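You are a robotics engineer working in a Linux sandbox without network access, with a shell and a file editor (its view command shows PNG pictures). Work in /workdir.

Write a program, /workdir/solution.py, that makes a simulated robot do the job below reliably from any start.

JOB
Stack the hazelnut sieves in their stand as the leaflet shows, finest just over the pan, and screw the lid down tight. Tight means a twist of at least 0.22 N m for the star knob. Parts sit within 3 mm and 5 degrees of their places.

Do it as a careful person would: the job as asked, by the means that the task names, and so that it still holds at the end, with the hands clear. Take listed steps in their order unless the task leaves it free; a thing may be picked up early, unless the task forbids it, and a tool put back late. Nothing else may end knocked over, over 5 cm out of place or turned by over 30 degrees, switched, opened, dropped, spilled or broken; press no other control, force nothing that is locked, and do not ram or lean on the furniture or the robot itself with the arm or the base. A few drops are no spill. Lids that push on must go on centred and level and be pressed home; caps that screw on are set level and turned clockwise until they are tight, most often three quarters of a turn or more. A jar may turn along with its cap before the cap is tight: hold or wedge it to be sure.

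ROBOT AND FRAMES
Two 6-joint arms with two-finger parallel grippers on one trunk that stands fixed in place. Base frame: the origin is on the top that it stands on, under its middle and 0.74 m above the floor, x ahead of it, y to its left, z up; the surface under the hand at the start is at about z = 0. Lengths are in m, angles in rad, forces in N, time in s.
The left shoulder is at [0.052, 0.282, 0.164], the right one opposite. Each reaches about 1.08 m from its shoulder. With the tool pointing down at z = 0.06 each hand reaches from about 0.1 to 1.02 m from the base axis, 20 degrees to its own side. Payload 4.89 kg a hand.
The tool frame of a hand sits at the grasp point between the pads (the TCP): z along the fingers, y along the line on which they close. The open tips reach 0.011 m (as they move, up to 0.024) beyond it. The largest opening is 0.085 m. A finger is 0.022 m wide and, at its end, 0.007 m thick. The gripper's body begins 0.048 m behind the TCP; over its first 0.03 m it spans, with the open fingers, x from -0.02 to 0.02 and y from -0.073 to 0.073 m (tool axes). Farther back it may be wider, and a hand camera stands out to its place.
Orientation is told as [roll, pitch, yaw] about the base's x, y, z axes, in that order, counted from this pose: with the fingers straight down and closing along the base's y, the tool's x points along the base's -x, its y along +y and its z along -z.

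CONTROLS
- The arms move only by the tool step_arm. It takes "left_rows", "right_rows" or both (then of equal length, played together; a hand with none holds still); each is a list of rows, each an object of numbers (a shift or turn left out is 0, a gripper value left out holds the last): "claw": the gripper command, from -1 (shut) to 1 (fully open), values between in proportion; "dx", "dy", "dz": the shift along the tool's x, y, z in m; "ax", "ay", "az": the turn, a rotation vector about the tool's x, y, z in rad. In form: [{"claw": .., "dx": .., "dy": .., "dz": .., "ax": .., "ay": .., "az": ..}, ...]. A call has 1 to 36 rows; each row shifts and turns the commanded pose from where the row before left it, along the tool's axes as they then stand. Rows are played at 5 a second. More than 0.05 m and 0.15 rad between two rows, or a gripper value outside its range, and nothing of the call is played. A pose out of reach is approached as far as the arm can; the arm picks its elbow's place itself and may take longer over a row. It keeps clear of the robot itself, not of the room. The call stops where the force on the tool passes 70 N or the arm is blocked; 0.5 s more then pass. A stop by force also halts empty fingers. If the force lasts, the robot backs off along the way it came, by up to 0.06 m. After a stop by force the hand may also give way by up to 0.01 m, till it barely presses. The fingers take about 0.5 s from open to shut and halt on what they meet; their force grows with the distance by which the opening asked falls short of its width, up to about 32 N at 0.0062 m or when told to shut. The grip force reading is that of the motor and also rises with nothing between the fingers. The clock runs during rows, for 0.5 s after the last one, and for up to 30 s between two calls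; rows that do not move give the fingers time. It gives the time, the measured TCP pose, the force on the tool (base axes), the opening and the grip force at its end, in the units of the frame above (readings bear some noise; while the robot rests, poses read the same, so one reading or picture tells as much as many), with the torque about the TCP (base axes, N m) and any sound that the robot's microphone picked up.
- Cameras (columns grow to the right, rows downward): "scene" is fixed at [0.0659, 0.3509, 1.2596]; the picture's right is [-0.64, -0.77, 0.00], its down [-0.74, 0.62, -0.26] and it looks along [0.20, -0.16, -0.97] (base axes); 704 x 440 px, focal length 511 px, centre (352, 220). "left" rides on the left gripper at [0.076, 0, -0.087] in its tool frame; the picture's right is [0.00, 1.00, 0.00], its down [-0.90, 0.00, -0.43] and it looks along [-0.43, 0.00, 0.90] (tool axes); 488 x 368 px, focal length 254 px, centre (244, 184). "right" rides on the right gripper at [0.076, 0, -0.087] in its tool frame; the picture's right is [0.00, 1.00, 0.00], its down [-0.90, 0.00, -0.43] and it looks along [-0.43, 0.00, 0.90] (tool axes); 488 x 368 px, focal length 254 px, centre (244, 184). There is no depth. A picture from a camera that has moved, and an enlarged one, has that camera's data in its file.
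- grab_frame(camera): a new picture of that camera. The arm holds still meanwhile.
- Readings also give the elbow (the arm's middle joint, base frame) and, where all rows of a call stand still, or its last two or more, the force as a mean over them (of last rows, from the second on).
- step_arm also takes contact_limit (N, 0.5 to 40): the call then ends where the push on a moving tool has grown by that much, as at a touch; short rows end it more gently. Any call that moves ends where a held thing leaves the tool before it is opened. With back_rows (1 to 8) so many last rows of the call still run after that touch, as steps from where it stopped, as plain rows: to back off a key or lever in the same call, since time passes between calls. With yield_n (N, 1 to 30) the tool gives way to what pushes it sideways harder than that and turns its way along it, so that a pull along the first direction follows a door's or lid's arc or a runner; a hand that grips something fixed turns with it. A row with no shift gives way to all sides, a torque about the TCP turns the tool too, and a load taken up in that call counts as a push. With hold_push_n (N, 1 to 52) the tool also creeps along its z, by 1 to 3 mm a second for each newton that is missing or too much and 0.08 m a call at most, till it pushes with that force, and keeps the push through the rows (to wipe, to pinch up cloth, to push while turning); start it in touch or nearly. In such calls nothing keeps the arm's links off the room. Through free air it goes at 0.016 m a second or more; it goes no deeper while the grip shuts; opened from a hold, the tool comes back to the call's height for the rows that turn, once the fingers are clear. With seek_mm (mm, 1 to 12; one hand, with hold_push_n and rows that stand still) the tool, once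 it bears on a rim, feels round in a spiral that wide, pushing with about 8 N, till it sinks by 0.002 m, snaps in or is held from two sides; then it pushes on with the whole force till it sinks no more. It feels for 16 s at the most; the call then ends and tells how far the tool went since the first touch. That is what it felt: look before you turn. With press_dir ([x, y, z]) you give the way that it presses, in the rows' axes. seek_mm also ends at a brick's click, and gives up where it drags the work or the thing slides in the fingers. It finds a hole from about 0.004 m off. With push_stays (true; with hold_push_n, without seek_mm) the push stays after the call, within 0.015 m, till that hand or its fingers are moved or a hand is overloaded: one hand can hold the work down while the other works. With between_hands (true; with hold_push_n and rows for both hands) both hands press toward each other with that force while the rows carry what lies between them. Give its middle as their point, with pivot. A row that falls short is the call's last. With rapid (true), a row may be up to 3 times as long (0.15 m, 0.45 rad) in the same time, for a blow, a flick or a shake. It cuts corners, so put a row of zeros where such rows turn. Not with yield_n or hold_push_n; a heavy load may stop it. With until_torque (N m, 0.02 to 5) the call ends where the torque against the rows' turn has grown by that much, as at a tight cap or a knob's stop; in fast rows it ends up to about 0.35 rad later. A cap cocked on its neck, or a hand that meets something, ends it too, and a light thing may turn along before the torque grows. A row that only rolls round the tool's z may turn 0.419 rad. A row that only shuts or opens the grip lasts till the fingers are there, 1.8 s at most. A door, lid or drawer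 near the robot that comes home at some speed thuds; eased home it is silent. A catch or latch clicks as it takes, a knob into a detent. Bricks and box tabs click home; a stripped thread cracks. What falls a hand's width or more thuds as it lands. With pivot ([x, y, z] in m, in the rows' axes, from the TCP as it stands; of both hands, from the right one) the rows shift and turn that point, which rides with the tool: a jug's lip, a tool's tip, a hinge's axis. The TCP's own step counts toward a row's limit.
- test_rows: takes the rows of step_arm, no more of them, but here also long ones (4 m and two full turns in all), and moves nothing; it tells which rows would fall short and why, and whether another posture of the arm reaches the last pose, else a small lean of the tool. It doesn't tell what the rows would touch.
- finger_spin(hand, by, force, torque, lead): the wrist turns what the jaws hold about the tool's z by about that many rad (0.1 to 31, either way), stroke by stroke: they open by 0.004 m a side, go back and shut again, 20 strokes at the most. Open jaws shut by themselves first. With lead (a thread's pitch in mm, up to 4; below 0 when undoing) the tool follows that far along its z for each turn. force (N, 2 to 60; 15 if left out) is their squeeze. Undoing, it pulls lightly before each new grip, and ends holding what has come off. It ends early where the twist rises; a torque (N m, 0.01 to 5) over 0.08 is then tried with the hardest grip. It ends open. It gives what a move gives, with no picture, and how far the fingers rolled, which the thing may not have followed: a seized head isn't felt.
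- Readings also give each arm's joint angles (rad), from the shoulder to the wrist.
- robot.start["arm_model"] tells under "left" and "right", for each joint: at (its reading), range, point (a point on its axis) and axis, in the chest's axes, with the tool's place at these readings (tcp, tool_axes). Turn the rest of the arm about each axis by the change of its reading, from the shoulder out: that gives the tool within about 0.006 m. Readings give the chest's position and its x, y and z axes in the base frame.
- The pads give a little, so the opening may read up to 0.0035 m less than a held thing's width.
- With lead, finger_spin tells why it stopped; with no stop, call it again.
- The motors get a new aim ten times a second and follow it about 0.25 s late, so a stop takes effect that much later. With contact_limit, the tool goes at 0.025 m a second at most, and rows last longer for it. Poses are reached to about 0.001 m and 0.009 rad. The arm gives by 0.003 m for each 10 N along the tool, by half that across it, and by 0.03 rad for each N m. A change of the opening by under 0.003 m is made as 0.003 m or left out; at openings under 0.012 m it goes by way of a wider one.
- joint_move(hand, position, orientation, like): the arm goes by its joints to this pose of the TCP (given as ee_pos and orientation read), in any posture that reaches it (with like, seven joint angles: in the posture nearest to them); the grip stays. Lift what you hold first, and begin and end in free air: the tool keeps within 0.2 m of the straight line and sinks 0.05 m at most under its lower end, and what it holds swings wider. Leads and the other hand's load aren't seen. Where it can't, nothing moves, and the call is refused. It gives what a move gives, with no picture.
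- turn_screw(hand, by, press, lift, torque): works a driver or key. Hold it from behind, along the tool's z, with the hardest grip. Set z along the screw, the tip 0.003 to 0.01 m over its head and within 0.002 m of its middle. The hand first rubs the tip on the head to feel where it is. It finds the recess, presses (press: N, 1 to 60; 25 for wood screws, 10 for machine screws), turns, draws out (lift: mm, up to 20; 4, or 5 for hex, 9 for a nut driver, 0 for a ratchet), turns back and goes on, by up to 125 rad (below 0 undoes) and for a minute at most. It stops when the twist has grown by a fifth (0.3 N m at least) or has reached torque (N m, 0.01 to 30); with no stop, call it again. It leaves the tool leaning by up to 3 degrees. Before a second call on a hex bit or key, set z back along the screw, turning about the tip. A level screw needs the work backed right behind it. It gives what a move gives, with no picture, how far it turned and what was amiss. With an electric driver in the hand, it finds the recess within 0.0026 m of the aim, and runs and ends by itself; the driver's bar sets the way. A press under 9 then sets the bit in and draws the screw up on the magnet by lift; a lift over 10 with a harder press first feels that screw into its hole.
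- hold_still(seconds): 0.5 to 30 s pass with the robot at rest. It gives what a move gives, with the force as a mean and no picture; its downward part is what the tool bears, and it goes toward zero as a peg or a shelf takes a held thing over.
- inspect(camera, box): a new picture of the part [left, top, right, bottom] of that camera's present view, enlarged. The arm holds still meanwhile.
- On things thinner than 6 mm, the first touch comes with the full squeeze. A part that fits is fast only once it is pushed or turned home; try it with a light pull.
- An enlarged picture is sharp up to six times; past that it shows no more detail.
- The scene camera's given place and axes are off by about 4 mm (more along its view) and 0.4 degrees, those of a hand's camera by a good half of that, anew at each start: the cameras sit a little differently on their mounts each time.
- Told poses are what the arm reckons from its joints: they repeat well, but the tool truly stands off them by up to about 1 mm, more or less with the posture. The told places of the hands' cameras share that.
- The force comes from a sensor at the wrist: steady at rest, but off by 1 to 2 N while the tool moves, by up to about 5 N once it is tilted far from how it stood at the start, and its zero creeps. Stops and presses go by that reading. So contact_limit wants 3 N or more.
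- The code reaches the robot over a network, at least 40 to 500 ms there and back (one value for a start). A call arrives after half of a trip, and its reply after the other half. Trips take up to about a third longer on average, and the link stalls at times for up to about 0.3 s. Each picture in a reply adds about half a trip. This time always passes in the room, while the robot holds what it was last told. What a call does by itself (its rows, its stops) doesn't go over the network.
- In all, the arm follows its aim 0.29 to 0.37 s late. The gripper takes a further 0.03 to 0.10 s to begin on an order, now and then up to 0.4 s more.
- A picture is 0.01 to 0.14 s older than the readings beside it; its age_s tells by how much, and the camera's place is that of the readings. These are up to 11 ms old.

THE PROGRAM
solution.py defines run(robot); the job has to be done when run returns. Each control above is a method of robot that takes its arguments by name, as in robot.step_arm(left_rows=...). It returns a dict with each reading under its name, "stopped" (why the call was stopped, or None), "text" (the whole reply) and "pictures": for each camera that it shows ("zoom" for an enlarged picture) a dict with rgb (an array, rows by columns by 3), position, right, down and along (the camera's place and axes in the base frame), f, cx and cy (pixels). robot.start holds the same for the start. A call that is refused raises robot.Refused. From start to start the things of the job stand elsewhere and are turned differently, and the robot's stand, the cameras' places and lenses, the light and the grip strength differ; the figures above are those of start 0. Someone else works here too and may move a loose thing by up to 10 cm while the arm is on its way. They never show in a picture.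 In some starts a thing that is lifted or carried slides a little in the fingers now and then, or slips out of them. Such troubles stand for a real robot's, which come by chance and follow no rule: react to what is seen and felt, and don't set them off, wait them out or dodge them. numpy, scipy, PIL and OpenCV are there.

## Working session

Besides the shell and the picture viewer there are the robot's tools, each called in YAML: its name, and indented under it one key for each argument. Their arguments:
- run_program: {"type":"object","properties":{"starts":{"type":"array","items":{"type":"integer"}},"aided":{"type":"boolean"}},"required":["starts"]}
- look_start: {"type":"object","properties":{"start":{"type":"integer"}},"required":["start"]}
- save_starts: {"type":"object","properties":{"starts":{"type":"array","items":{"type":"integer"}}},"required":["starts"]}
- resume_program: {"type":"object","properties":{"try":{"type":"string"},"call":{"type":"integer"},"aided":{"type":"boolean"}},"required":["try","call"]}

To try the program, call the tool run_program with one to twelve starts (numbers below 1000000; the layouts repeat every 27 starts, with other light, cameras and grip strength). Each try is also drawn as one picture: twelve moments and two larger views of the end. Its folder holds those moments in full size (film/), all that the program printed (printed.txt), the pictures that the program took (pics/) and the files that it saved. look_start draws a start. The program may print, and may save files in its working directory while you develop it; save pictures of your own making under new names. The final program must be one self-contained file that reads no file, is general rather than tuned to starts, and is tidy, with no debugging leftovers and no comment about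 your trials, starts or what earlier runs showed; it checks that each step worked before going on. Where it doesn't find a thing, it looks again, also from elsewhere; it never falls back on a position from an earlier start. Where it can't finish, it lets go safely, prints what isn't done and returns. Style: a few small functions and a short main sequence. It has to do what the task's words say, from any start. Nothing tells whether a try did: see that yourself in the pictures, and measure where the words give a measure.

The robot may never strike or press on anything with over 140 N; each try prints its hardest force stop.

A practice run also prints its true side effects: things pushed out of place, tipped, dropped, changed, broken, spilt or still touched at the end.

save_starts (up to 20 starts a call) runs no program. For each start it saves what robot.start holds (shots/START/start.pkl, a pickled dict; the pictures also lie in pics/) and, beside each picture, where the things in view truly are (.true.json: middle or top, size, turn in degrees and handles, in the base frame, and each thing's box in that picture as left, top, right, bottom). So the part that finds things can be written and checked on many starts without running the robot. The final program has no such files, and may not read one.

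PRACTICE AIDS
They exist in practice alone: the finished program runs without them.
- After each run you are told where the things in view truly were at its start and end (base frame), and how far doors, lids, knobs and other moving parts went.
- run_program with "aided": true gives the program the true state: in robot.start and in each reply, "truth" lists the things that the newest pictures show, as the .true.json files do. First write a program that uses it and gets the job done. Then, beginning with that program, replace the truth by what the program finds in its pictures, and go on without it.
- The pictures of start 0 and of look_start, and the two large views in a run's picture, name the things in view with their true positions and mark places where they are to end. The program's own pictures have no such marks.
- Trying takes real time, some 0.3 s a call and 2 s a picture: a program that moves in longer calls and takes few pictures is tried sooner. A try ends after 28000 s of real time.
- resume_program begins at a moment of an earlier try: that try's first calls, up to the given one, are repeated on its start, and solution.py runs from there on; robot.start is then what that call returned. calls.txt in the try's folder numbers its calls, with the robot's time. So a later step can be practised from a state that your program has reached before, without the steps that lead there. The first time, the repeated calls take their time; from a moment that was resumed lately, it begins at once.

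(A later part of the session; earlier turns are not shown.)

```bash
cd /workdir; cat src/30_vision.py src/40_arm.py
```

```text
# ---------------------------------------------------------------- seeing

CELL = 0.004
GRID = np.mgrid[-0.08:0.95:CELL, -0.95:1.05:CELL].transpose(1, 2, 0)


def above(value, limit, width=0.1):
    return np.clip(0.5 + (value - limit) / width, 0, 1)


def colour_layers(rgb):
    """How much each pixel looks like each material, judged against the wood of the bench."""
    red, green, blue = np.log(cv2.GaussianBlur(rgb, (0, 0), 0.6) + 8).transpose(2, 0, 1)
    warm, sallow = red - green, green - blue
    wood = (warm > 0.1) & (warm < 0.4) & (sallow > 0.18) & (sallow < 0.6) & (green > 3.9)
    if wood.any():
        warm, sallow = warm - np.median(warm[wood]), sallow - np.median(sallow[wood])
    layers = {'red': above(warm, 0.22),
              'yellow': above(sallow, 0.22) * above(warm, -0.15),
              'green': above(-warm, 0.3) * above(sallow, -0.2),
              'blue': above(-sallow, 0.45, 0.06) * above(-warm, 0.22)}
    plain = 1 - np.max(list(layers.values()), 0)
    wooden = above(warm + sallow, -0.26)
    shade = np.log(cv2.medianBlur(rgb[..., 1].astype(np.uint8), 51) + 8.) - green
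    dark = plain * np.maximum(above(shade, 0.45), (1 - wooden) * above(shade, -0.1)).astype(np.float32)
    return dict(layers, bench=plain * wooden, grey=plain * (1 - wooden), plain=plain, dark=dark)


def edge_layers(rgb):
    """The structure tensor (xx, 2xy, yy) of the picture at twice its size."""
    large = cv2.resize(cv2.GaussianBlur(rgb, (0, 0), 0.7), None, fx=2, fy=2,
                       interpolation=cv2.INTER_CUBIC)
    level = cv2.GaussianBlur(large.mean(2), (0, 0), 16)[..., None] + 20
    dy, dx = np.gradient(large, axis=(0, 1)) / level
    return np.dstack([(dx * dx).sum(2), 2 * (dx * dy).sum(2), (dy * dy).sum(2)])


def sample(layer, spots):
    return cv2.remap(layer, spots.astype(np.float32), None, cv2.INTER_LINEAR)


class Picture:
    """A picture of a hand's camera. `mount` is how far that camera sits off its told place."""

    def __init__(self, shot, hand, opening, mount):
        rgb = shot['rgb'].astype(np.float32)
        self.mount, self.place = mount, np.array(shot['position'])
        self.axes = np.array([shot['right'], shot['down'], shot['along']]).T
        self.focus, self.middle = shot['f'], np.array([shot['cx'], shot['cy']]) - 0.5
        self.colours, self.edges = colour_layers(rgb), edge_layers(rgb)
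        self.free = np.ones(rgb.shape[:2], np.float32)    # 0 where something hides the room
        jaw = opening / 2
        finger = (-0.013, 0.013), (jaw - 0.001, jaw + 0.017), (jaw / 4 - 0.025, 0.04)
        link = (-0.02, 0.02), (jaw, jaw + 0.04), (0.024, 0.05)
        palm = (-0.03, 0.02), (0., 0.08), (0.058, 0.06)
        for box, side in itertools.product((finger, link, palm), (1, -1)):
            self.hide(hand, box[0], side * np.array(box[1]), box[2])

    def hide(self, frame, *box):
        """Leaves out what lies behind a box, given by its spans along the frame's axes."""
        corners = self.pixels(carry(frame, list(itertools.product(*box))))
        cv2.fillConvexPoly(self.free, cv2.convexHull(corners.round().astype(np.int32)), 0)

    def pixels(self, points, mount=None):
        seen = carry(self.mount if mount is None else mount, (points - self.place) @ self.axes)
        return self.middle + self.focus * seen[..., :2] / np.maximum(seen[..., 2:], 1e-3)

    def from_above(self, z):
        """The colour layers laid out on GRID at height z, and where the picture shows that plane."""
        spots = self.pixels(np.dstack([GRID, np.full(GRID.shape[:2], z)]))
        seen = sample(self.free, spots)
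        return {colour: seen * sample(layer, spots) for colour, layer in self.colours.items()}, seen

    def on_edges(self, outlines):
        """For each piece of these outlines: the contrast across it, how true to its course
        the edge there runs (0 to 1), and whether it is in view."""
        spots, ahead = np.split(self.pixels(outlines), 2, axis=1)
        tx, ty = (ahead - spots).transpose(2, 0, 1)
        xx, xy, yy = sample(self.edges, 2 * spots + 0.5).transpose(2, 0, 1)
        across = abs(xx * ty * ty - xy * tx * ty + yy * tx * tx) / (tx * tx + ty * ty + 1e-9)
        return np.sqrt(across), across / (xx + yy + 1e-9), sample(self.free, spots)


def marks(name, yaw):
    """What a part looks like from above: areas, each with the colour that it should have."""
    u, v = np.mgrid[-36:37, -36:37] * CELL
    x, y = abs(u * np.cos(yaw) + v * np.sin(yaw)), abs(v * np.cos(yaw) - u * np.sin(yaw))
    r = np.hypot(u, v)

    def band(inner, outer):
        return (r >= inner) & (r < outer)

    if name == 'knob':
        return [('dark', band(0, 0.013)), ('bench', band(0.024, 0.03))]
    if name == 'pan':
        return [('grey', band(0, 0.04)), ('grey', band(0.05, 0.058)), ('bench', band(0.066, 0.076))]
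    if name == 'lid':
        return [('grey', band(0, 0.056)), ('grey', (x < 0.01) & (y > 0.066) & (y < 0.088)),
                ('bench', band(0.067, 0.078) & (x > 0.024))]
    if name == 'stand':
        edge = np.maximum(x - 0.07, y - 0.098)
        return [('grey', edge < -0.02), ('grey', (edge > -0.014) & (edge < -0.003)),
                ('bench', (edge > 0.006) & (edge < 0.022))]
    return [(name, band(0.052, 0.062)), ('plain', band(0, 0.025))]


def likeness(layers, seen, areas):
    """For each cell of GRID: the least share of its colour that any of the areas has there."""
    shares = []
    for colour, area in areas:
        kernel = (area / area.sum()).astype(np.float32)
        found, shown = (cv2.filter2D(layer, -1, kernel, borderType=cv2.BORDER_CONSTANT)
                        for layer in (layers[colour], seen))
        shares.append(found / np.maximum(shown, 0.85))
    return np.min(shares, 0)


def sightings(picture, name):
    """Where the picture seems to show that part standing on the bench, as (likeness, pose)."""
    layers, seen = picture.from_above({'lid': 0.014, 'knob': 0.014, 'stand': 0.028}.get(name, 0.036))
    yaws = np.arange(-6, 6) * np.pi / 12 if SHAPES[name].symmetry == 2 else [0.]
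    maps = np.array([likeness(layers, seen, marks(name, yaw)) for yaw in yaws])
    best, found = maps.max(0), []
    while best.max() > (0.45 if name in RINGS[1:] else 0.6):
        cell = np.unravel_index(best.argmax(), best.shape)
        found.append((best[cell], pose(*GRID[cell], yaw=yaws[maps[:, cell[0], cell[1]].argmax()])))
        best[np.linalg.norm(GRID - GRID[cell], axis=2) < 1.5 * SHAPES[name].discs[0, 2]] = 0
    return found


def fit(picture, name, guess, play, pivot=None):
    """The pose near the guess at which the part's edges lie best on those of the picture, and the
    share of them that it shows. `play` is how far it may be shifted and turned about the pivot."""
    pivot = SHAPES[name].middle(guess) if pivot is None else pivot
    local = chain(inverse(pivot), guess)
    shown = SHAPES[name].edges(carry(inverse(guess), [picture.place])[0])
    edges, free = carry(local, shown), play > 0

    def changes(values):
        full = np.zeros((values.shape[1], 6))
        full[:, free] = values.T * play[free]
        return full

    def misfit(values):
        contrast, true, seen = picture.on_edges(carry(pivot, carry(changes(values), edges)))
        step = seen * contrast * true ** 2
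        return 0.04 * abs(values).sum(0) - (step / (step + 0.05)).mean(1)

    best = differential_evolution(misfit, [(-1, 1)] * free.sum(), strategy='rand1bin', popsize=20,
                                  mutation=(0.3, 0.8), recombination=0.9, maxiter=200, tol=0.001,
                                  polish=False, vectorized=True, updating='deferred', seed=1)
    found = chain(chain(pivot, changes(best.x[:, None])[0]), local)
    contrast, true, seen = picture.on_edges(carry(found, shown)[None])
    return found, (seen * contrast * true ** 8 > 0.02).sum() / max(seen.sum(), 0.4 * seen.size)


def calibrate(pictures, stands):
    """The camera's mount and the stand's pose that explain where each picture shows the stand."""
    points = STAND.points[::8]
    spots = [picture.pixels(carry(stand, points)) for picture, stand in zip(pictures, stands)]

    def misfit(values):
        stand = carry(pose(*values[6:8], yaw=values[8]), points)
        errors = [picture.pixels(stand, values[:6]) - seen for picture, seen in zip(pictures, spots)]
        return np.r_[np.ravel(errors), values[:3] / 0.002, values[3:6] / 0.004]

    values = least_squares(misfit, np.r_[np.zeros(6), stands[0][[0, 1, 5]]]).x
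    return values[:6], pose(*values[6:8], yaw=values[8])


# ---------------------------------------------------------------- the arms

TO_TOOL = (-1, 1, -1)    # from the axes of a hand's frame to those that the robot's rows use


def beads(*links):
    """Balls [x, y, z, radius] strung along links given as (starts, ends, radius, count)."""
    strings = []
    for starts, ends, radius, count in links:
        centres = np.linspace(starts, ends, count, axis=1)
        strings.append(np.dstack([centres, np.full(centres.shape[:2], radius)]))
    return np.concatenate(strings, 1)


def gap(these, those):
    """The least distance between two sets of balls, for each pose."""
    spans = np.linalg.norm(these[:, :, None, :3] - those[:, None, :, :3], axis=-1)
    return (spans - these[:, :, None, 3] - those[:, None, :, 3]).min((1, 2))


def rows_along(poses):
    """The rows of step_arm that lead a hand from each pose to the next."""
    rows = []
    for start, end in zip(poses, poses[1:]):
        shift = chain(inverse(start), end)
        values = np.r_[shift[:3] * TO_TOOL, Rotation.from_matrix(axes(shift)).as_rotvec() * TO_TOOL]
        rows.append(dict(zip(('dx', 'dy', 'dz', 'ax', 'ay', 'az'), values.tolist())))
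    return rows


def claw(opening):
    return float(np.clip(2 * opening / 0.085 - 1, -1, 1))


class Arm:
    """One arm: where it is, what it holds, and the calls that move it."""

    def __init__(self, robot, name):
        self.robot, self.name, self.side = robot, name, 1 if name == 'left' else -1
        self.shoulder = np.add(robot.start['chest position'], robot.start['arm_model'][name]['point'][0])
        self.mount = pose()    # how far the camera sits off its told place
        self.stand = None      # the stand's pose as this hand measures it
        self.load = None       # the name of what it holds
        self.gripped = None    # the pose of that in the hand's frame when it was gripped
        self.held = None       # the same as it was last seen
        self.bias = 0.         # how much too high the camera saw it while it still stood on the bench
        self.origin = None     # the hand's pose when it took it
        self.read(robot.start)

    def read(self, reply):
        joints = reply[f'{self.name}_joint angles']
        told = np.r_[reply[f'{self.name}_ee_pos'], reply[f'{self.name}_orientation']]
        self.aim = self.pose = unwound(told, self.side * (joints[6] - joints[0]))
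        self.opening = reply[f'{self.name}_opening']
        return reply

    def call(self, control, **arguments):
        try:
            reply = self.read(control(**arguments))
        except self.robot.Refused as refusal:
            raise Trouble(f'the {self.name} arm refused: {refusal}') from refusal
        if self.load and self.opening < SHAPES[self.load].width / 3:
            self.load = None
            raise Trouble('it has slipped out of the fingers')
        return reply

    def play(self, rows, **options):
        return self.call(self.robot.step_arm, **{f'{self.name}_rows': rows}, **options)

    def reaches(self, *waypoints):
        """Whether the robot could take this hand through the waypoints. Nothing moves."""
        rows = rows_along(between([self.aim, *waypoints], step=1., turn=0.5))
        try:
            reply = self.robot.test_rows(**{f'{self.name}_rows': rows})
        except self.robot.Refused:
            return False
        return f'{self.name} hand would fall short' not in reply

    def move(self, *waypoints, step=0.045, opening=None, **options):
        """Goes through the waypoints. Returns why the move was stopped, or None."""
        poses = between([self.aim, *waypoints], step)
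        rows = rows_along(poses)
        if opening is not None:
            rows[0]['claw'] = claw(opening)
        for first in range(0, len(rows), 36):
            stopped = self.play(rows[first:first + 36], **options)['stopped']
            if stopped:
                return stopped
        miss = self.pose - poses[-1]
        if np.linalg.norm(miss[:3]) > 0.008 or np.linalg.norm(miss[3:]) > 0.04:
            return 'it fell short'
        self.aim = poses[-1] + 0.3 * miss    # the motors keep their aim, not the pose that was reached
        return None

    def go(self, *waypoints, **options):
        stopped = self.move(*waypoints, **options)
        if stopped:
            raise Trouble(f'the {self.name} arm did not arrive: {stopped}')

    def grip(self, opening):
        aim = self.aim
        self.play([{'claw': claw(opening)}])
        self.aim = aim

    def press(self, force):
        """Pushes straight down with that force."""
        down = -axes(self.pose)[2] * TO_TOOL
        self.play([{'dz': 0.}] * 8, hold_push_n=force, press_dir=down.tolist())

    def look(self):
        shot = self.robot.grab_frame(camera=self.name)['pictures'][self.name]
        return Picture(shot, self.pose, self.opening, self.mount)

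    def heading(self, poses):
        out = poses[:, :3] + 0.242 * axes(poses)[:, :, 2] - self.shoulder
        span = np.hypot(out[:, 0], out[:, 1])
        return np.arctan2(out[:, 1], out[:, 0]) + self.side * np.arcsin(np.minimum(0.134 / span, 1)), span

    def limbs(self, poses, opening, loaded=True):
        """For each pose of the hand: trunk, forearm, wrist and tip as balls, and the reach to spare."""
        heading, span = self.heading(poses)
        up, ahead = axes(poses)[:, :, 2], np.c_[np.cos(heading), np.sin(heading), 0 * heading]
        inward, shoulder = self.side * np.cross(ahead, (0, 0, 1)), self.shoulder + 0 * ahead
        across = self.side * np.cross(up, inward)
        neck = poses[:, :3] + 0.242 * up
        bend = neck - 0.1 * across / np.linalg.norm(across, axis=1, keepdims=True)
        forward, rise = ((bend - shoulder) * ahead).sum(1), bend[:, 2] - self.shoulder[2]
        reach = np.hypot(forward, rise)
        slope = np.arctan2(rise, forward) + np.arccos(np.minimum((0.027 + reach ** 2) / (0.85 * reach), 1))
        elbow = shoulder + 0.425 * (ahead * np.cos(slope)[:, None] + np.outer(np.sin(slope), (0, 0, 1)))
        trunk = beads((shoulder - (0, 0, 0.16), shoulder + (0, 0, 0.02), 0.064, 6),
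                      (shoulder + 0.04 * inward, shoulder + 0.158 * inward, 0.06, 4),
                      (shoulder + 0.138 * inward, elbow + 0.138 * inward, 0.05, 10))
        forearm = beads((elbow + 0.027 * inward, elbow + 0.147 * inward, 0.055, 4),
                        (elbow, bend - 0.127 * inward, 0.04, 10))
        wrist = beads((bend - 0.147 * inward, bend, 0.04, 5), (1.3 * bend - 0.3 * neck, neck, 0.04, 4),
                      (neck + 0.035 * up, poses[:, :3] + 0.085 * up, 0.04, 7))
        tip = [(-0.076, 0, 0.097, 0.028)]
        for side in (1, -1):
            tip += [(0, side * (opening / 2 + 0.002), z, 0.012) for z in (-0.01, 0.005, 0.02)]
            tip += [(0, side * (opening / 4 + 0.03), 0.055, 0.022)]
        if self.load and loaded:
            for x, y, radius in SHAPES[self.load].discs:
                rim = circle(max(radius - 0.015, 0), 0.015, 12 if radius > 0.02 else 1) + (x, y, 0)
                tip += [(*point, 0.02) for point in carry(self.held, rim)]
        tip = np.array(tip)
        tip = np.dstack([carry(poses, tip[:, :3]), np.tile(tip[:, 3], (len(poses), 1))])
        spare = np.min([0.82 - reach, span - 0.145, 0.2 * (3.0 - abs(poses[:, 5] - heading))], 0)
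        return trunk, forearm, wrist, tip, spare
```

```bash
cd /workdir; cat src/50_cell.py src/60_survey.py
```

```text
# ---------------------------------------------------------------- the workplace

TRAVEL = 0.30       # height at which a hand carries things over the rods
HOVER = 0.07        # height over a grip from which a hand takes its last look
ROOMY = 0.03        # clearance beyond which more is of no use
NARROW = 0.004      # clearance that is too little
MAST = beads((np.array([[0., 0., 0.]]), np.array([[0., 0., 0.05]]), 0.055, 2),
             (np.array([[-0.1, 0., 0.085]]), np.array([[0.05, 0., 0.085]]), 0.035, 6),
             (np.array([[0.02, 0., 0.1]]), np.array([[-0.2, 0., 0.9]]), 0.03, 24))


def crowding(clearance):
    """What it costs to pass that near to something."""
    return (np.maximum(ROOMY - clearance, 0) / 0.01) ** 2 + 100 * (clearance < NARROW)


class Cell:
    """The robot and what is known of the things around it."""

    def __init__(self, robot):
        self.robot, self.arms = robot, [Arm(robot, 'left'), Arm(robot, 'right')]
        self.stand = None
        self.stack_top = PLATE_TOP
        self.missing = dict(dict.fromkeys(LOOSE, 1), knob=2)    # how many of each are not yet in place
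        self.loose = {name: [] for name in LOOSE}               # where those were last seen
        self.doubted = []                                       # where a close look found nothing
        self.leaflet = np.empty((0, 4))
        self.walls = None                                       # ahead, right and left
        self.choice, self.shunned = pose(), []                  # hand poses: the last, and those that failed

    def other(self, arm):
        return self.arms[arm is self.arms[0]]

    def posts(self, spared=None):
        """All that stands on the bench but the spared thing, as upright cylinders [x, y, radius, top]."""
        posts = list(self.leaflet)
        things = [(name, at) for name in LOOSE for at in self.loose[name] if at is not spared]
        if self.stand is not None:
            rods = carry(self.stand, [(0, y, 0) for y in RODS])
            posts += [(x, y, 0.004, ROD_TOP) for x, y, _ in rods]
            if self.stand is not spared:
                things.append(('stand', self.stand))
                posts.append((*self.stand[:2], 0.061, self.stack_top))
        for name, at in things:
            discs = SHAPES[name].discs
            centres = carry(at, discs * (1, 1, 0))
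            posts += [(x, y, r, z + SHAPES[name].height) for (x, y, z), r in zip(centres, discs[:, 2])]
        return np.array(posts).reshape(-1, 4)

    def clearance(self, arm, poses, opening=0.085, loaded=True, spared=None, other_at=None):
        """For each pose of that hand: how near the arm and its load come to anything."""
        trunk, forearm, wrist, tip, spare = arm.limbs(poses, opening, loaded)
        other = self.other(arm)
        other_at = other.pose if other_at is None else other_at
        others = np.concatenate([*other.limbs(other_at[None], other.opening)[:4], MAST], 1)
        links = np.concatenate([trunk[:, 6:], forearm, wrist], 1)
        balls = np.concatenate([links, tip], 1)
        gaps = [spare, gap(wrist, trunk) - 0.04, gap(tip, trunk) - 0.018, gap(links, others) - 0.04,
                gap(tip, others) - 0.018, (balls[..., 2] - balls[..., 3])[:, :links.shape[1] + 1].min(1)]
        posts = self.posts(spared)
        if len(posts):
            beside = np.linalg.norm(balls[:, :, None, :2] - posts[:, :2], axis=-1) - posts[:, 2]
            over = np.maximum(balls[:, :, None, 2] - posts[:, 3], 0)
            gaps.append((np.hypot(np.maximum(beside, 0), over) - balls[:, :, None, 3]).min((1, 2)))
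        if self.walls is not None:
            x, y, _, radius = balls.transpose(2, 0, 1)
            ahead, right, left = self.walls
            gaps.append((np.min([ahead - x, y - right, left - y], 0) - radius).min(1))
        return np.min(gaps, 0)

    def route(self, arm, goal, opening, *onward):
        """Waypoints to the goal, straight or up, across and down, that keep best clear of
        everything and from which the arm also gets on to the onward poses; or None."""
        def lifted(at, height, out):
            away = (at[:2] - arm.shoulder[:2]) / apart(at, arm.shoulder)
            return np.r_[at[:2] + out * away, max(at[2], height), at[3:]]

        opening, routes, rated = max(arm.opening, opening or 0), [[goal]], []
        if self.clearance(arm, goal[None], opening)[0] < 0:
            return None
        outs = sorted(itertools.product((0, 0.1, 0.2), repeat=2), key=sum)
        for (first, last), height, bow in itertools.product(outs, (TRAVEL, TRAVEL + 0.08), (0, 0.12, -0.12)):
            start, end = lifted(arm.aim, height, first), lifted(goal, height, last)
            routes.append([start, lifted((start + end) / 2, height, bow), end, goal])
        for route in routes:
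            room = self.clearance(arm, between([arm.aim, *route], 0.02), opening)
            if room.min() > ROOMY and arm.reaches(*route, *onward):
                return route
            if room.min() > min(NARROW, room[0] - 0.002):
                rated.append((crowding(room).sum() + 0.1 * len(room), route))
        best = [route for _, route in sorted(rated, key=lambda option: option[0])[:4]]
        return next((route for route in best if arm.reaches(*route, *onward)), None)

    def travel(self, arm, goal, opening=None):
        route = self.route(arm, goal, opening)
        if route is None:
            raise Trouble(f'no clear way for the {arm.name} arm')
        arm.go(*route, opening=opening)

    def parking(self, arm):
        return pose(0.42, self.stand[1] + arm.side * 0.42, 0.42)

    def park(self, arm):
        if np.linalg.norm((arm.pose - self.parking(arm))[:3]) > 0.02:
            self.travel(arm, self.parking(arm))

    def approach(self, arms, options, lead_in, opening, spared=None):
        """Of (cost, pose) options for a hand, picks one that leaves room and is within reach, and
        brings the hand to lead_in(pose). Returns the arm and the pose."""
        rated = []
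        for arm in arms:
            costs, poses = map(np.array, zip(*options))
            swing = wrapped(poses[:, 5] - arm.heading(poses)[0])
            poses[:, 5] = arm.heading(poses)[0] + swing
            room = np.min([self.clearance(arm, these, opening, False, spared, self.parking(self.other(arm)))
                           for these in (poses, lead_in(poses))], 0)
            costs += crowding(room) + 0.2 * abs(swing) + 0.2 * distance(poses, arm.pose)
            costs += 6 * np.maximum(-arm.side * poses[:, 1], 0)
            costs += sum(4 * (distance(poses, failed) < 0.6) for failed in self.shunned)
            rated += [(costs[i], arm, poses[i]) for i in np.argsort(costs)[:12] if room[i] > NARROW]
        for _, arm, self.choice in sorted(rated, key=lambda option: option[0]):
            self.park(self.other(arm))
            route = self.route(arm, lead_in(self.choice), opening, self.choice)
            if route:
                arm.go(*route, opening=None if arm.load else opening)
                return arm, self.choice
        raise Trouble('no hand has room to get there')


# ---------------------------------------------------------------- finding things

# From where each hand looks at its own side and at the middle, as (x, y, outward roll), round by round.
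VIEWS = (((0.5, 0.27, 0.12), (0.4, 0.06, 0)),
         ((0.56, 0.3, 0.4), (0.32, 0.12, 0)),
         ((0.38, 0.28, 0.35), (0.47, 0.06, 0)))


def has_room(cell, name, at):
    """Whether a part could stand there: on the bench, clear of the robot and of what is known."""
    posts = [(*arm.shoulder[:2], 0.075, 1) for arm in cell.arms] + [(0, 0, 0.06, 1), *cell.posts()]
    x, y, radius, _ = np.array(posts).T
    ahead, right, left = cell.walls
    gaps = np.r_[np.hypot(x - at[0], y - at[1]) - radius, ahead - at[0], at[1] - right, left - at[1]]
    return gaps.min() > 0.6 * SHAPES[name].discs[0, 2]


def note_parts(cell, pictures):
    """Notes afresh where the pictures show the parts that are not yet in place, and returns
    whether all of them are beyond doubt."""
    cell.loose, sure = {name: [] for name in LOOSE}, 0
    for name in (name for name in LOOSE if cell.missing[name]):
        found = [sighting for picture in pictures for sighting in sightings(picture, name)]
        rated = []
        for own, at in found:
            votes = sum(like ** 6 for like, near in found if apart(near, at) < 0.02)
            doubts = sum(apart(spot, at) < 0.02 for spot in cell.doubted)
            rated.append((votes * 0.1 ** doubts, own, at))
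        for votes, _, at in sorted(rated, key=lambda option: option[:2], reverse=True):
            if len(cell.loose[name]) < cell.missing[name] and has_room(cell, name, at):
                cell.loose[name].append(at)
                sure += votes > (0.8 if name == 'knob' else 0.05)
    return sure == sum(cell.missing.values())


def note_fixtures(cell, pictures):
    """Notes the stand, the bench's ends (which may be walls) and the leaflet that stands on it."""
    found = [(*sighting, picture) for picture in pictures for sighting in sightings(picture, 'stand')]
    if not found:
        raise Trouble('the stand is not in sight')
    _, at, picture = max(found, key=lambda sighting: sighting[0])
    cell.stand = fit(picture, 'stand', at, pose(0.015, 0.015, yaw=0.25))[0]
    wood = np.max([picture.from_above(0)[0]['bench'] for picture in pictures], 0) > 0.5
    wood = cv2.morphologyEx(wood.astype(np.uint8), cv2.MORPH_OPEN, np.ones((5, 5), np.uint8))
    _, labels, stats, _ = cv2.connectedComponentsWithStats(wood)
    bench = labels == 1 + stats[1:, cv2.CC_STAT_AREA].argmax()
    xs, ys = GRID[bench.sum(1) > 40, 0, 0], GRID[0, bench.sum(0) > 40, 1]
    cell.walls = xs.max() + 0.005, ys.min() - 0.005, ys.max() + 0.005
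    x, y = GRID.transpose(2, 0, 1)
    covered = ~bench & (x > 0.2) & (x < xs.max()) & (y > ys.min()) & (y < ys.max())
    large = cv2.morphologyEx(covered.astype(np.uint8), cv2.MORPH_OPEN, np.ones((31, 61), np.uint8))
    spots = GRID[::8, ::8][large[::8, ::8] > 0]
    cell.leaflet = np.array([(x, y, 0.02, min(0.27, 0.07 + 1.4 * (x - spots[:, 0].min())))
                             for x, y in spots]).reshape(-1, 4)


def survey(cell, outer, inner):
    """Pictures of the bench from above: from each hand one at its own side and one near the middle."""
    def visit(arm, x, y, roll):
        route = cell.route(arm, pose(x, arm.side * y, 0.5, arm.side * roll, 0.44), 0.085)
        if route:
            arm.go(*route, opening=0.085)

    pictures = []
    for spot in (outer, inner):
        for arm in cell.arms:
            visit(arm, *spot)
            pictures.append(arm.look())
            if spot is inner:
                visit(arm, *outer)
            if not cell.missing['lid']:
                pictures[-1].hide(cell.stand, (-0.018, 0.018), (-0.097, 0.097), (LID_SEAT, ROD_TOP + 0.01))
    return pictures


def search(cell):
    """Looks over the bench, and again from elsewhere if need be. Returns whether all that is
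    missing from the stand has been found."""
    pictures = []
    for outer, inner in VIEWS:
        pictures += survey(cell, outer, inner)
        if cell.stand is None:
            note_fixtures(cell, pictures)
        if note_parts(cell, pictures):
            return True
    return False


def measure_stand(cell, arm):
    """Looks at the stand from all sides, which also tells how this hand's camera is mounted."""
    cell.park(cell.other(arm))
    views = [pose(-0.02, 0, TRAVEL), pose(-0.0585, 0, 0.13, yaw=np.pi / 2), pose(-0.0585, 0, 0.13, yaw=-np.pi / 2),
             pose(0.02, 0, TRAVEL, yaw=-arm.side * 2.7)]
    pictures, stands = [], []
    for view in views:
        cell.travel(arm, chain(cell.stand, view), opening=0.03)
        picture = arm.look()
        stand, quality = fit(picture, 'stand', cell.stand, pose(0.012, 0.012, 0.008, yaw=0.05))
        if quality > 0.4:
            pictures.append(picture)
            stands.append(stand)
    if len(pictures) < 3:
        raise Trouble(f'the {arm.name} camera does not show the stand well')
    arm.mount, arm.stand = calibrate(pictures, stands)
    cell.stand = arm.stand
```

```bash
cd /workdir; cat src/70_handling.py src/80_main.py; cat dev/log.py
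```

```text
# ---------------------------------------------------------------- taking and placing

BITE = 0.013    # how far beyond the TCP the shut pads bite
GAP = 0.035     # height over its seat at which a part is lined up
FALLEN = 0.45   # tilt from which on a part has to be stood up again
YAWS = np.arange(24) * TURN / 24
LEANS = np.arange(-5, 6) * 0.2
NUDGES = 0.001 * np.array([(0, 0), (0, 0), (1.7, 0), (-1.7, 0), (1, 1.5), (-1, -1.5), (-1, 1.5), (1, -1.5)])


def examine(arm, name, guess, play, pivot=None):
    """The pose of the part as a new picture shows it; it has to be near the guess."""
    picture = arm.look()
    for wider in (1, 2):
        found, share = fit(picture, name, guess, wider * play, pivot)
        if share > 0.4:
            return found
    raise Trouble('it is not where it was')


def fallen_knob(at, tip, yaw=0., twist=0.):
    turned = chain(pose(roll=tip, yaw=yaw), pose(yaw=twist))
    return KNOB.resting(turned + pose(*at[:2]) - KNOB.middle(turned))


def stances(shape, at):
    """Ways in which a part may lie near that pose, as (pose, play, handicap), the likeliest first."""
    spin = 3.4 / shape.symmetry if shape.symmetry else 0
    yield at, pose(0.03, 0.03, yaw=spin), 0
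    yield at, pose(0.06, 0.06, yaw=spin), 0
    if shape is KNOB:
        yield fallen_knob(at, np.pi), pose(0.03, 0.03, yaw=spin), 0
        for angles in itertools.product((0.77, np.pi / 2), YAWS[::2], (0, TURN / 12)):
            yield fallen_knob(at, *angles), pose(0.012, 0.012, 0.002, 0.15, 0.15, 0.3), 0.1
    else:
        yield raised(at, 0.01), pose(0.025, 0.025, 0.012, 0.35, 0.35, spin / 4), 0.15


def identify(arm, name, at):
    """How the part lies, which may be askew after a fall, as a new picture shows it."""
    picture, best, best_share = arm.look(), None, 0.4
    for guess, play, handicap in stances(SHAPES[name], at):
        found, share = fit(picture, name, guess, play)
        if share - handicap > best_share:
            best, best_share = found, share - handicap
        if best_share > 0.78:
            break
    if best is None:
        raise Trouble('it is not where it was')
    return best


def check_hold(arm):
    """Measures how the part sits in the fingers, since it may have slid, and returns its pose."""
    shape = SHAPES[arm.load]
    play = pose(0.005, 0.003, 0.01, 0.1 * (shape is not KNOB), 0.2, 0.05 * shape.symmetry)
    guess = raised(chain(arm.pose, arm.gripped), arm.bias)
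    found = raised(examine(arm, arm.load, guess, play, backed(arm.pose, -BITE)), -arm.bias)
    arm.held = chain(inverse(arm.pose), found)
    return found


def grips(shape, at):
    """Ways to take a part, as (cost, pose of the hand): best along its axis and square to it."""
    radius, height = shape.grip
    x, y, z = backed(at, height)[:3]
    up = axes(at)[:, 2]
    sloping = np.hypot(up[0], up[1]) > 0.1
    for yaw, lean, side in itertools.product(YAWS, LEANS, {radius, -radius}):
        hand = pose(x, y, max(z, height) + 0.004 * abs(np.sin(lean)), pitch=lean,
                    yaw=yaw + (np.arctan2(up[1], up[0]) if sloping else at[5]))
        _, across, along = np.clip(up @ axes(hand), -1, 1)
        cost = 6 * np.arccos(along) + 15 * abs(across) + 2 * abs(np.sin(yaw * shape.symmetry / 2))
        yield cost, chain(hand, pose(0, side, BITE))


def hover(cell, shape, at):
    """Brings the hand that suits best over the part. Returns its arm and the pose to grip from."""
    return cell.approach(cell.arms, list(grips(shape, at)), lambda hand: backed(hand, HOVER),
                         shape.opening, spared=at)


def take(cell, name):
    """Picks up a part, looking again on the way in case it has been moved. Returns the arm."""
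    if not cell.loose[name]:
        raise Trouble('it is not in sight')
    shape, at = SHAPES[name], cell.loose[name][0]
    cell.doubted.append(at)
    arm, hand = hover(cell, shape, at)
    at[:] = identify(arm, name, at)
    cell.doubted.pop()
    arm, hand = hover(cell, shape, at)
    arm.go(hand, step=0.005, contact_limit=8)
    if apart(at, examine(arm, name, at, pose(0.008, 0.008))) > 0.005:
        raise Trouble('it has moved')
    arm.grip(0)
    if arm.opening < shape.width / 2 or arm.opening > shape.width + 0.007:
        raise Trouble('the fingers missed it')
    arm.load, arm.origin, arm.bias = name, hand, 0.
    arm.held = arm.gripped = chain(inverse(arm.pose), cell.loose[name].pop(0))
    arm.bias = check_hold(arm)[2] - at[2]
    arm.go(backed(hand, HOVER))
    return arm


def retreat(arm):
    """Draws the hand back the way it came: along itself from the bench, upward from the stand."""
    arm.go(backed(arm.aim, HOVER) if arm.pose[2] < 0.05 else raised(arm.aim, HOVER))


def let_go(arm):
    opening, arm.load = SHAPES[arm.load].opening, None
    arm.grip(opening)
    retreat(arm)


def lower(arm, hand):
    """Lowers the held part gently, with the hand to about that pose. Returns whether it has touched."""
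    return bool(arm.move(raised(hand, 0.012), step=0.003, contact_limit=4)
                or arm.move(raised(hand, -0.01), step=0.001, contact_limit=3))


def stand_up(cell, arm):
    """Sets the held knob down on a free spot, as near to upright as the hand can turn it."""
    options = []
    for x, aside, lean, yaw in itertools.product((0.36, 0.46), (0.25, 0.35), LEANS, YAWS[::2]):
        knob = chain(pose(x, cell.stand[1] + arm.side * aside, pitch=lean, yaw=yaw), arm.held)
        options.append((8 * tilt(knob), chain(KNOB.resting(knob), inverse(arm.held))))
    _, hand = cell.approach([arm], options, lambda hand: backed(hand, HOVER), KNOB.opening)
    lower(arm, hand)
    let_go(arm)
    cell.loose['knob'].insert(0, pose(*KNOB.middle(chain(hand, arm.held))[:2]))


def fetch(cell, name):
    """Takes a part the right way up. Returns the arm that holds it."""
    for _ in range(6):
        arm = take(cell, name)
        if name != 'knob' or tilt(chain(arm.origin, arm.held)) < FALLEN:
            check_hold(arm)
            return arm
        stand_up(cell, arm)
    raise Trouble('it does not stay upright')


def seated(shape, at, seat, slack=0.004):
    return apart(at, seat) < 0.004 and at[2] + shape.discs[0, 2] * tilt(at) < seat[2] + slack


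def put(cell, arm, seat):
    """Lowers the held part by touch, and lets go only once it is down on the seat."""
    def over(height, nudge):
        return chain(seat + pose(*nudge, height), inverse(arm.held))

    shape, lift = SHAPES[arm.load], ROD_TOP + 0.04 - seat[2]
    yaws = YAWS[::12] if shape is LID else YAWS
    options = [(0., chain(seat + pose(yaw=yaw), inverse(arm.held))) for yaw in yaws]
    _, hand = cell.approach([arm], options, lambda hand: raised(hand, lift), shape.opening, cell.stand)
    seat = chain(hand, arm.held)
    if lift > 0.1:
        check_hold(arm)
    for nudge in NUDGES:
        arm.go(over(GAP, nudge))
        check_hold(arm)
        arm.go(over(GAP, nudge))
        touched = lower(arm, over(0, nudge))
        if shape is KNOB:    # the rods bear a push; the loose stack does not
            arm.press(6)
        if seated(shape, check_hold(arm), seat, slack=0.003) and touched:
            return let_go(arm)
    raise Trouble('it does not go down on its seat')


def recover(cell):
    """After a step has failed: the hands draw back, and put back what they still hold."""
    cell.shunned.append(cell.choice)
    for arm in cell.arms:
        if not arm.load:
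            arm.grip(max(arm.opening, 0.02) + 0.01)
        if arm.pose[2] < 0.05:
            arm.move(backed(arm.pose, HOVER), step=0.005, contact_limit=20)
        elif apart(arm.pose, cell.stand) < 0.1 and arm.pose[2] < TRAVEL:
            arm.move(raised(arm.pose, TRAVEL - arm.pose[2]), step=0.005, contact_limit=20)
        if arm.load:
            cell.travel(arm, backed(arm.origin, HOVER))
            lower(arm, arm.origin)
            let_go(arm)


def in_place(cell, arm, name, place):
    """Whether that hand, which is over the stand, sees the part on its seat. A part that lies
    there askew is noted as loose."""
    picture, shape, seat = arm.look(), SHAPES[name], chain(arm.stand, place)
    for wider in (1, 2.5):
        play = wider * pose(0.005, 0.005, 0.008, 0.08, 0.08, 0.1 * shape.symmetry)
        found, share = fit(picture, name, seat, play)
        if share > 0.64:
            if not seated(shape, found, seat):
                cell.loose[name].insert(0, found)
            return seated(shape, found, seat)
    return False


def bring(cell, name, place):
    arm = fetch(cell, name)
    put(cell, arm, chain(arm.stand, place))
    if not in_place(cell, arm, name, place):
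        raise Trouble('it has not stayed on its seat')


def bring_again(cell, name, place):
    """Takes stock after a failed try. What is not on the bench may be in the stand after all."""
    recover(cell)
    if not search(cell):
        arm, _ = hover(cell, SHAPES[name], chain(cell.stand, place))
        if in_place(cell, arm, name, place):
            return
    bring(cell, name, place)


def install(cell, name, place):
    """Brings a part to its place in the stand, and starts afresh if it is moved or lost."""
    cell.stack_top = place[2]
    for attempt in [bring] + 7 * [bring_again]:
        try:
            attempt(cell, name, place)
        except Trouble as trouble:
            print(f'Trouble with the {name}: {trouble}.')
        else:
            cell.missing[name] -= 1
            return
    raise Trouble(f'the {name} is not in its place')


# ---------------------------------------------------------------- screwing down

def spin(arm, rod, turned, angle):
    """Turns the knob on that rod on by the angle at most. Returns how far, and whether it is tight."""
    foot = max(THREAD_START - THREAD_PITCH * turned / TURN, KNOB_SEAT + 0.001)
    hand = chain(arm.stand, pose(0, rod, foot + KNOB.grip[1] + BITE))
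    hand[5] = arm.heading(hand[None])[0][0]
    arm.go(raised(hand, 0.045), hand, opening=KNOB.opening)
    reply = arm.call(arm.robot.finger_spin, hand=arm.name, by=angle, force=15, torque=TIGHT,
                     lead=1000 * THREAD_PITCH)
    arm.grip(KNOB.opening)
    arm.go(raised(arm.aim, 0.045))
    return reply['fingers rolled'], 'twist' in (reply['stopped'] or '')


def screw_down(cell):
    """Runs the knobs down in turn, so that the lid stays level, till neither goes any further."""
    arm = min(cell.arms, key=lambda arm: apart(arm.pose, cell.stand))
    cell.park(cell.other(arm))
    cell.travel(arm, raised(arm.stand, TRAVEL), opening=KNOB.opening)
    turned = dict.fromkeys(RODS, 0.)
    for _ in range(16):
        done = True
        for rod in RODS:
            rolled, tight = spin(arm, rod, turned[rod], float(np.clip(30 - turned[rod], 3, 15)))
            turned[rod] += rolled
            done = done and tight and rolled < 0.6
        if done:
            return
    raise Trouble('the knobs do not get tight')


def check_knobs(cell):
    for rod in RODS:
        place = pose(0, rod, KNOB_SEAT)
        arm, _ = hover(cell, KNOB, chain(cell.stand, raised(place, 0.01)))
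        if not in_place(cell, arm, 'knob', place):
            raise Trouble('a knob is tight but does not seem to be down on the lid')


# ---------------------------------------------------------------- the job

def withdraw(cell):
    """Puts down whatever is still held and takes the hands away."""
    try:
        if any(cell.missing.values()):
            recover(cell)
        for arm in cell.arms:
            cell.park(arm)
    except Trouble as trouble:
        print(f'The hands may not be clear: {trouble}.')


def run(robot):
    cell = Cell(robot)
    try:
        search(cell)
        for arm in cell.arms:
            measure_stand(cell, arm)
        for level, name in enumerate(RINGS + ('lid',)):
            install(cell, name, pose(z=PLATE_TOP + level * NESTING))
        for rod in RODS:
            install(cell, 'knob', pose(0, rod, THREAD_START))
        screw_down(cell)
        check_knobs(cell)
        print('The sieves are stacked and the lid is tight.')
    except Trouble as trouble:
        left_out = ', '.join(name for name, count in cell.missing.items() if count) or 'nothing'
        print(f'Not done: {trouble}. Not in the stand: {left_out}. The lid is not known to be tight.')
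    if cell.stand is not None:
        withdraw(cell)


import warnings as _w; _w.simplefilter('ignore')
import builtins as _b, traceback as _tb, sys as _s, pickle as _pk
np.set_printoptions(precision=4,suppress=True,linewidth=200)
_f=open('log.txt','w'); _T=[0.]; _N=[1]; _fits=[]
def _log(*a): _b.print('%6.1f'%_T[0],*a,file=_f,flush=True)
def print(*a): _log('PRINT',*a); _b.print(*a)
_call=Arm.call
def _c(self,control,**k):
    z0=self.pose.copy(); ld=self.load
    try: r=_call(self,control,**k); _T[0]=r['time']
    except Trouble as e: _log('   LOST',ld,self.name,z0[:3],'->',self.pose[:3],len(list(k.values())[0]),e); raise
    o={a:b for a,b in k.items() if not a.endswith('rows')}
    heard=[l for l in r['text'].split('\n') if 'heard' in l]
    if r['stopped'] or o or heard:
        _log('   ',self.name,{a:(np.round(b,2).tolist() if not isinstance(b,str) else b) for a,b in o.items()},'->',self.pose,'op %.4f'%self.opening,'F',np.round(r[self.name+'_contact_force'],1),(r['stopped'] or '')[:60],heard or '',r.get('fingers rolled',''))
    return r
Arm.call=_c
_look=Arm.look
def _l(self):
    p=_look(self); _N[0]+=1; p.n=_N[0]; p.hand=self.pose.copy(); p.opening=self.opening; p.arm=self.name; return p
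Arm.look=_l
_fit=fit
def fit(picture,name,guess,play,pivot=None):
    f,q=_fit(picture,name,guess,play,pivot)
    who='<'.join([n for n in [_s._getframe(i).f_code.co_name for i in (1,2,3)] if n not in('examine','fit')][:2])
    _fits.append(dict(n=picture.n,name=name,guess=guess.copy(),play=play,pivot=pivot,found=f.copy(),q=q,hand=picture.hand,opening=picture.opening,mount=picture.mount,who=who))
    many='identify' in who and name=='knob' and play[3]>0
    if many: _fits.pop()
    if name!='stand' and not many: _log('  fit#%d'%picture.n,who,name,'q %.2f'%q,f,'d',np.round((f-guess)*1000,1),'op %.4f'%picture.opening)
    return f,q
_np=note_parts
def note_parts(cell,pictures):
    r=_np(cell,pictures); _log('parts',r,{n:[a[[0,1,5]].round(3).tolist() for a in v] for n,v in cell.loose.items() if v}); return r
_ms=measure_stand
def measure_stand(cell,arm):
    _ms(cell,arm); _log('calib',arm.name,arm.mount,arm.stand[[0,1,5]])
_ch=Cell.approach
def _cho(self,*a,**k):
    arm,at=_ch(self,*a,**k); _log('approach',arm.name,at); return arm,at
Cell.approach=_cho
_re=Arm.reaches
def _rea(self,*w):
    ok=_re(self,*w)
    if not ok: _log('   unreachable',self.name,len(w),w[-1])
    return ok
Arm.reaches=_rea
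_id=identify
def identify(arm,name,at):
    import time; t=time.process_time(); f=_id(arm,name,at); _log('identified',name,f,'tilt %.2f'%tilt(f),'%.1f s'%(time.process_time()-t))
    _fits.append(dict(_fits[-1],found=f.copy(),guess=at.copy(),who='identified')); return f
_run=run
def run(robot):
    try: _run(robot)
    except Exception: _log(_tb.format_exc()); _b.print('CRASH, see log')
    _log('END'); _pk.dump(_fits,open('fits.pkl','wb'))
```

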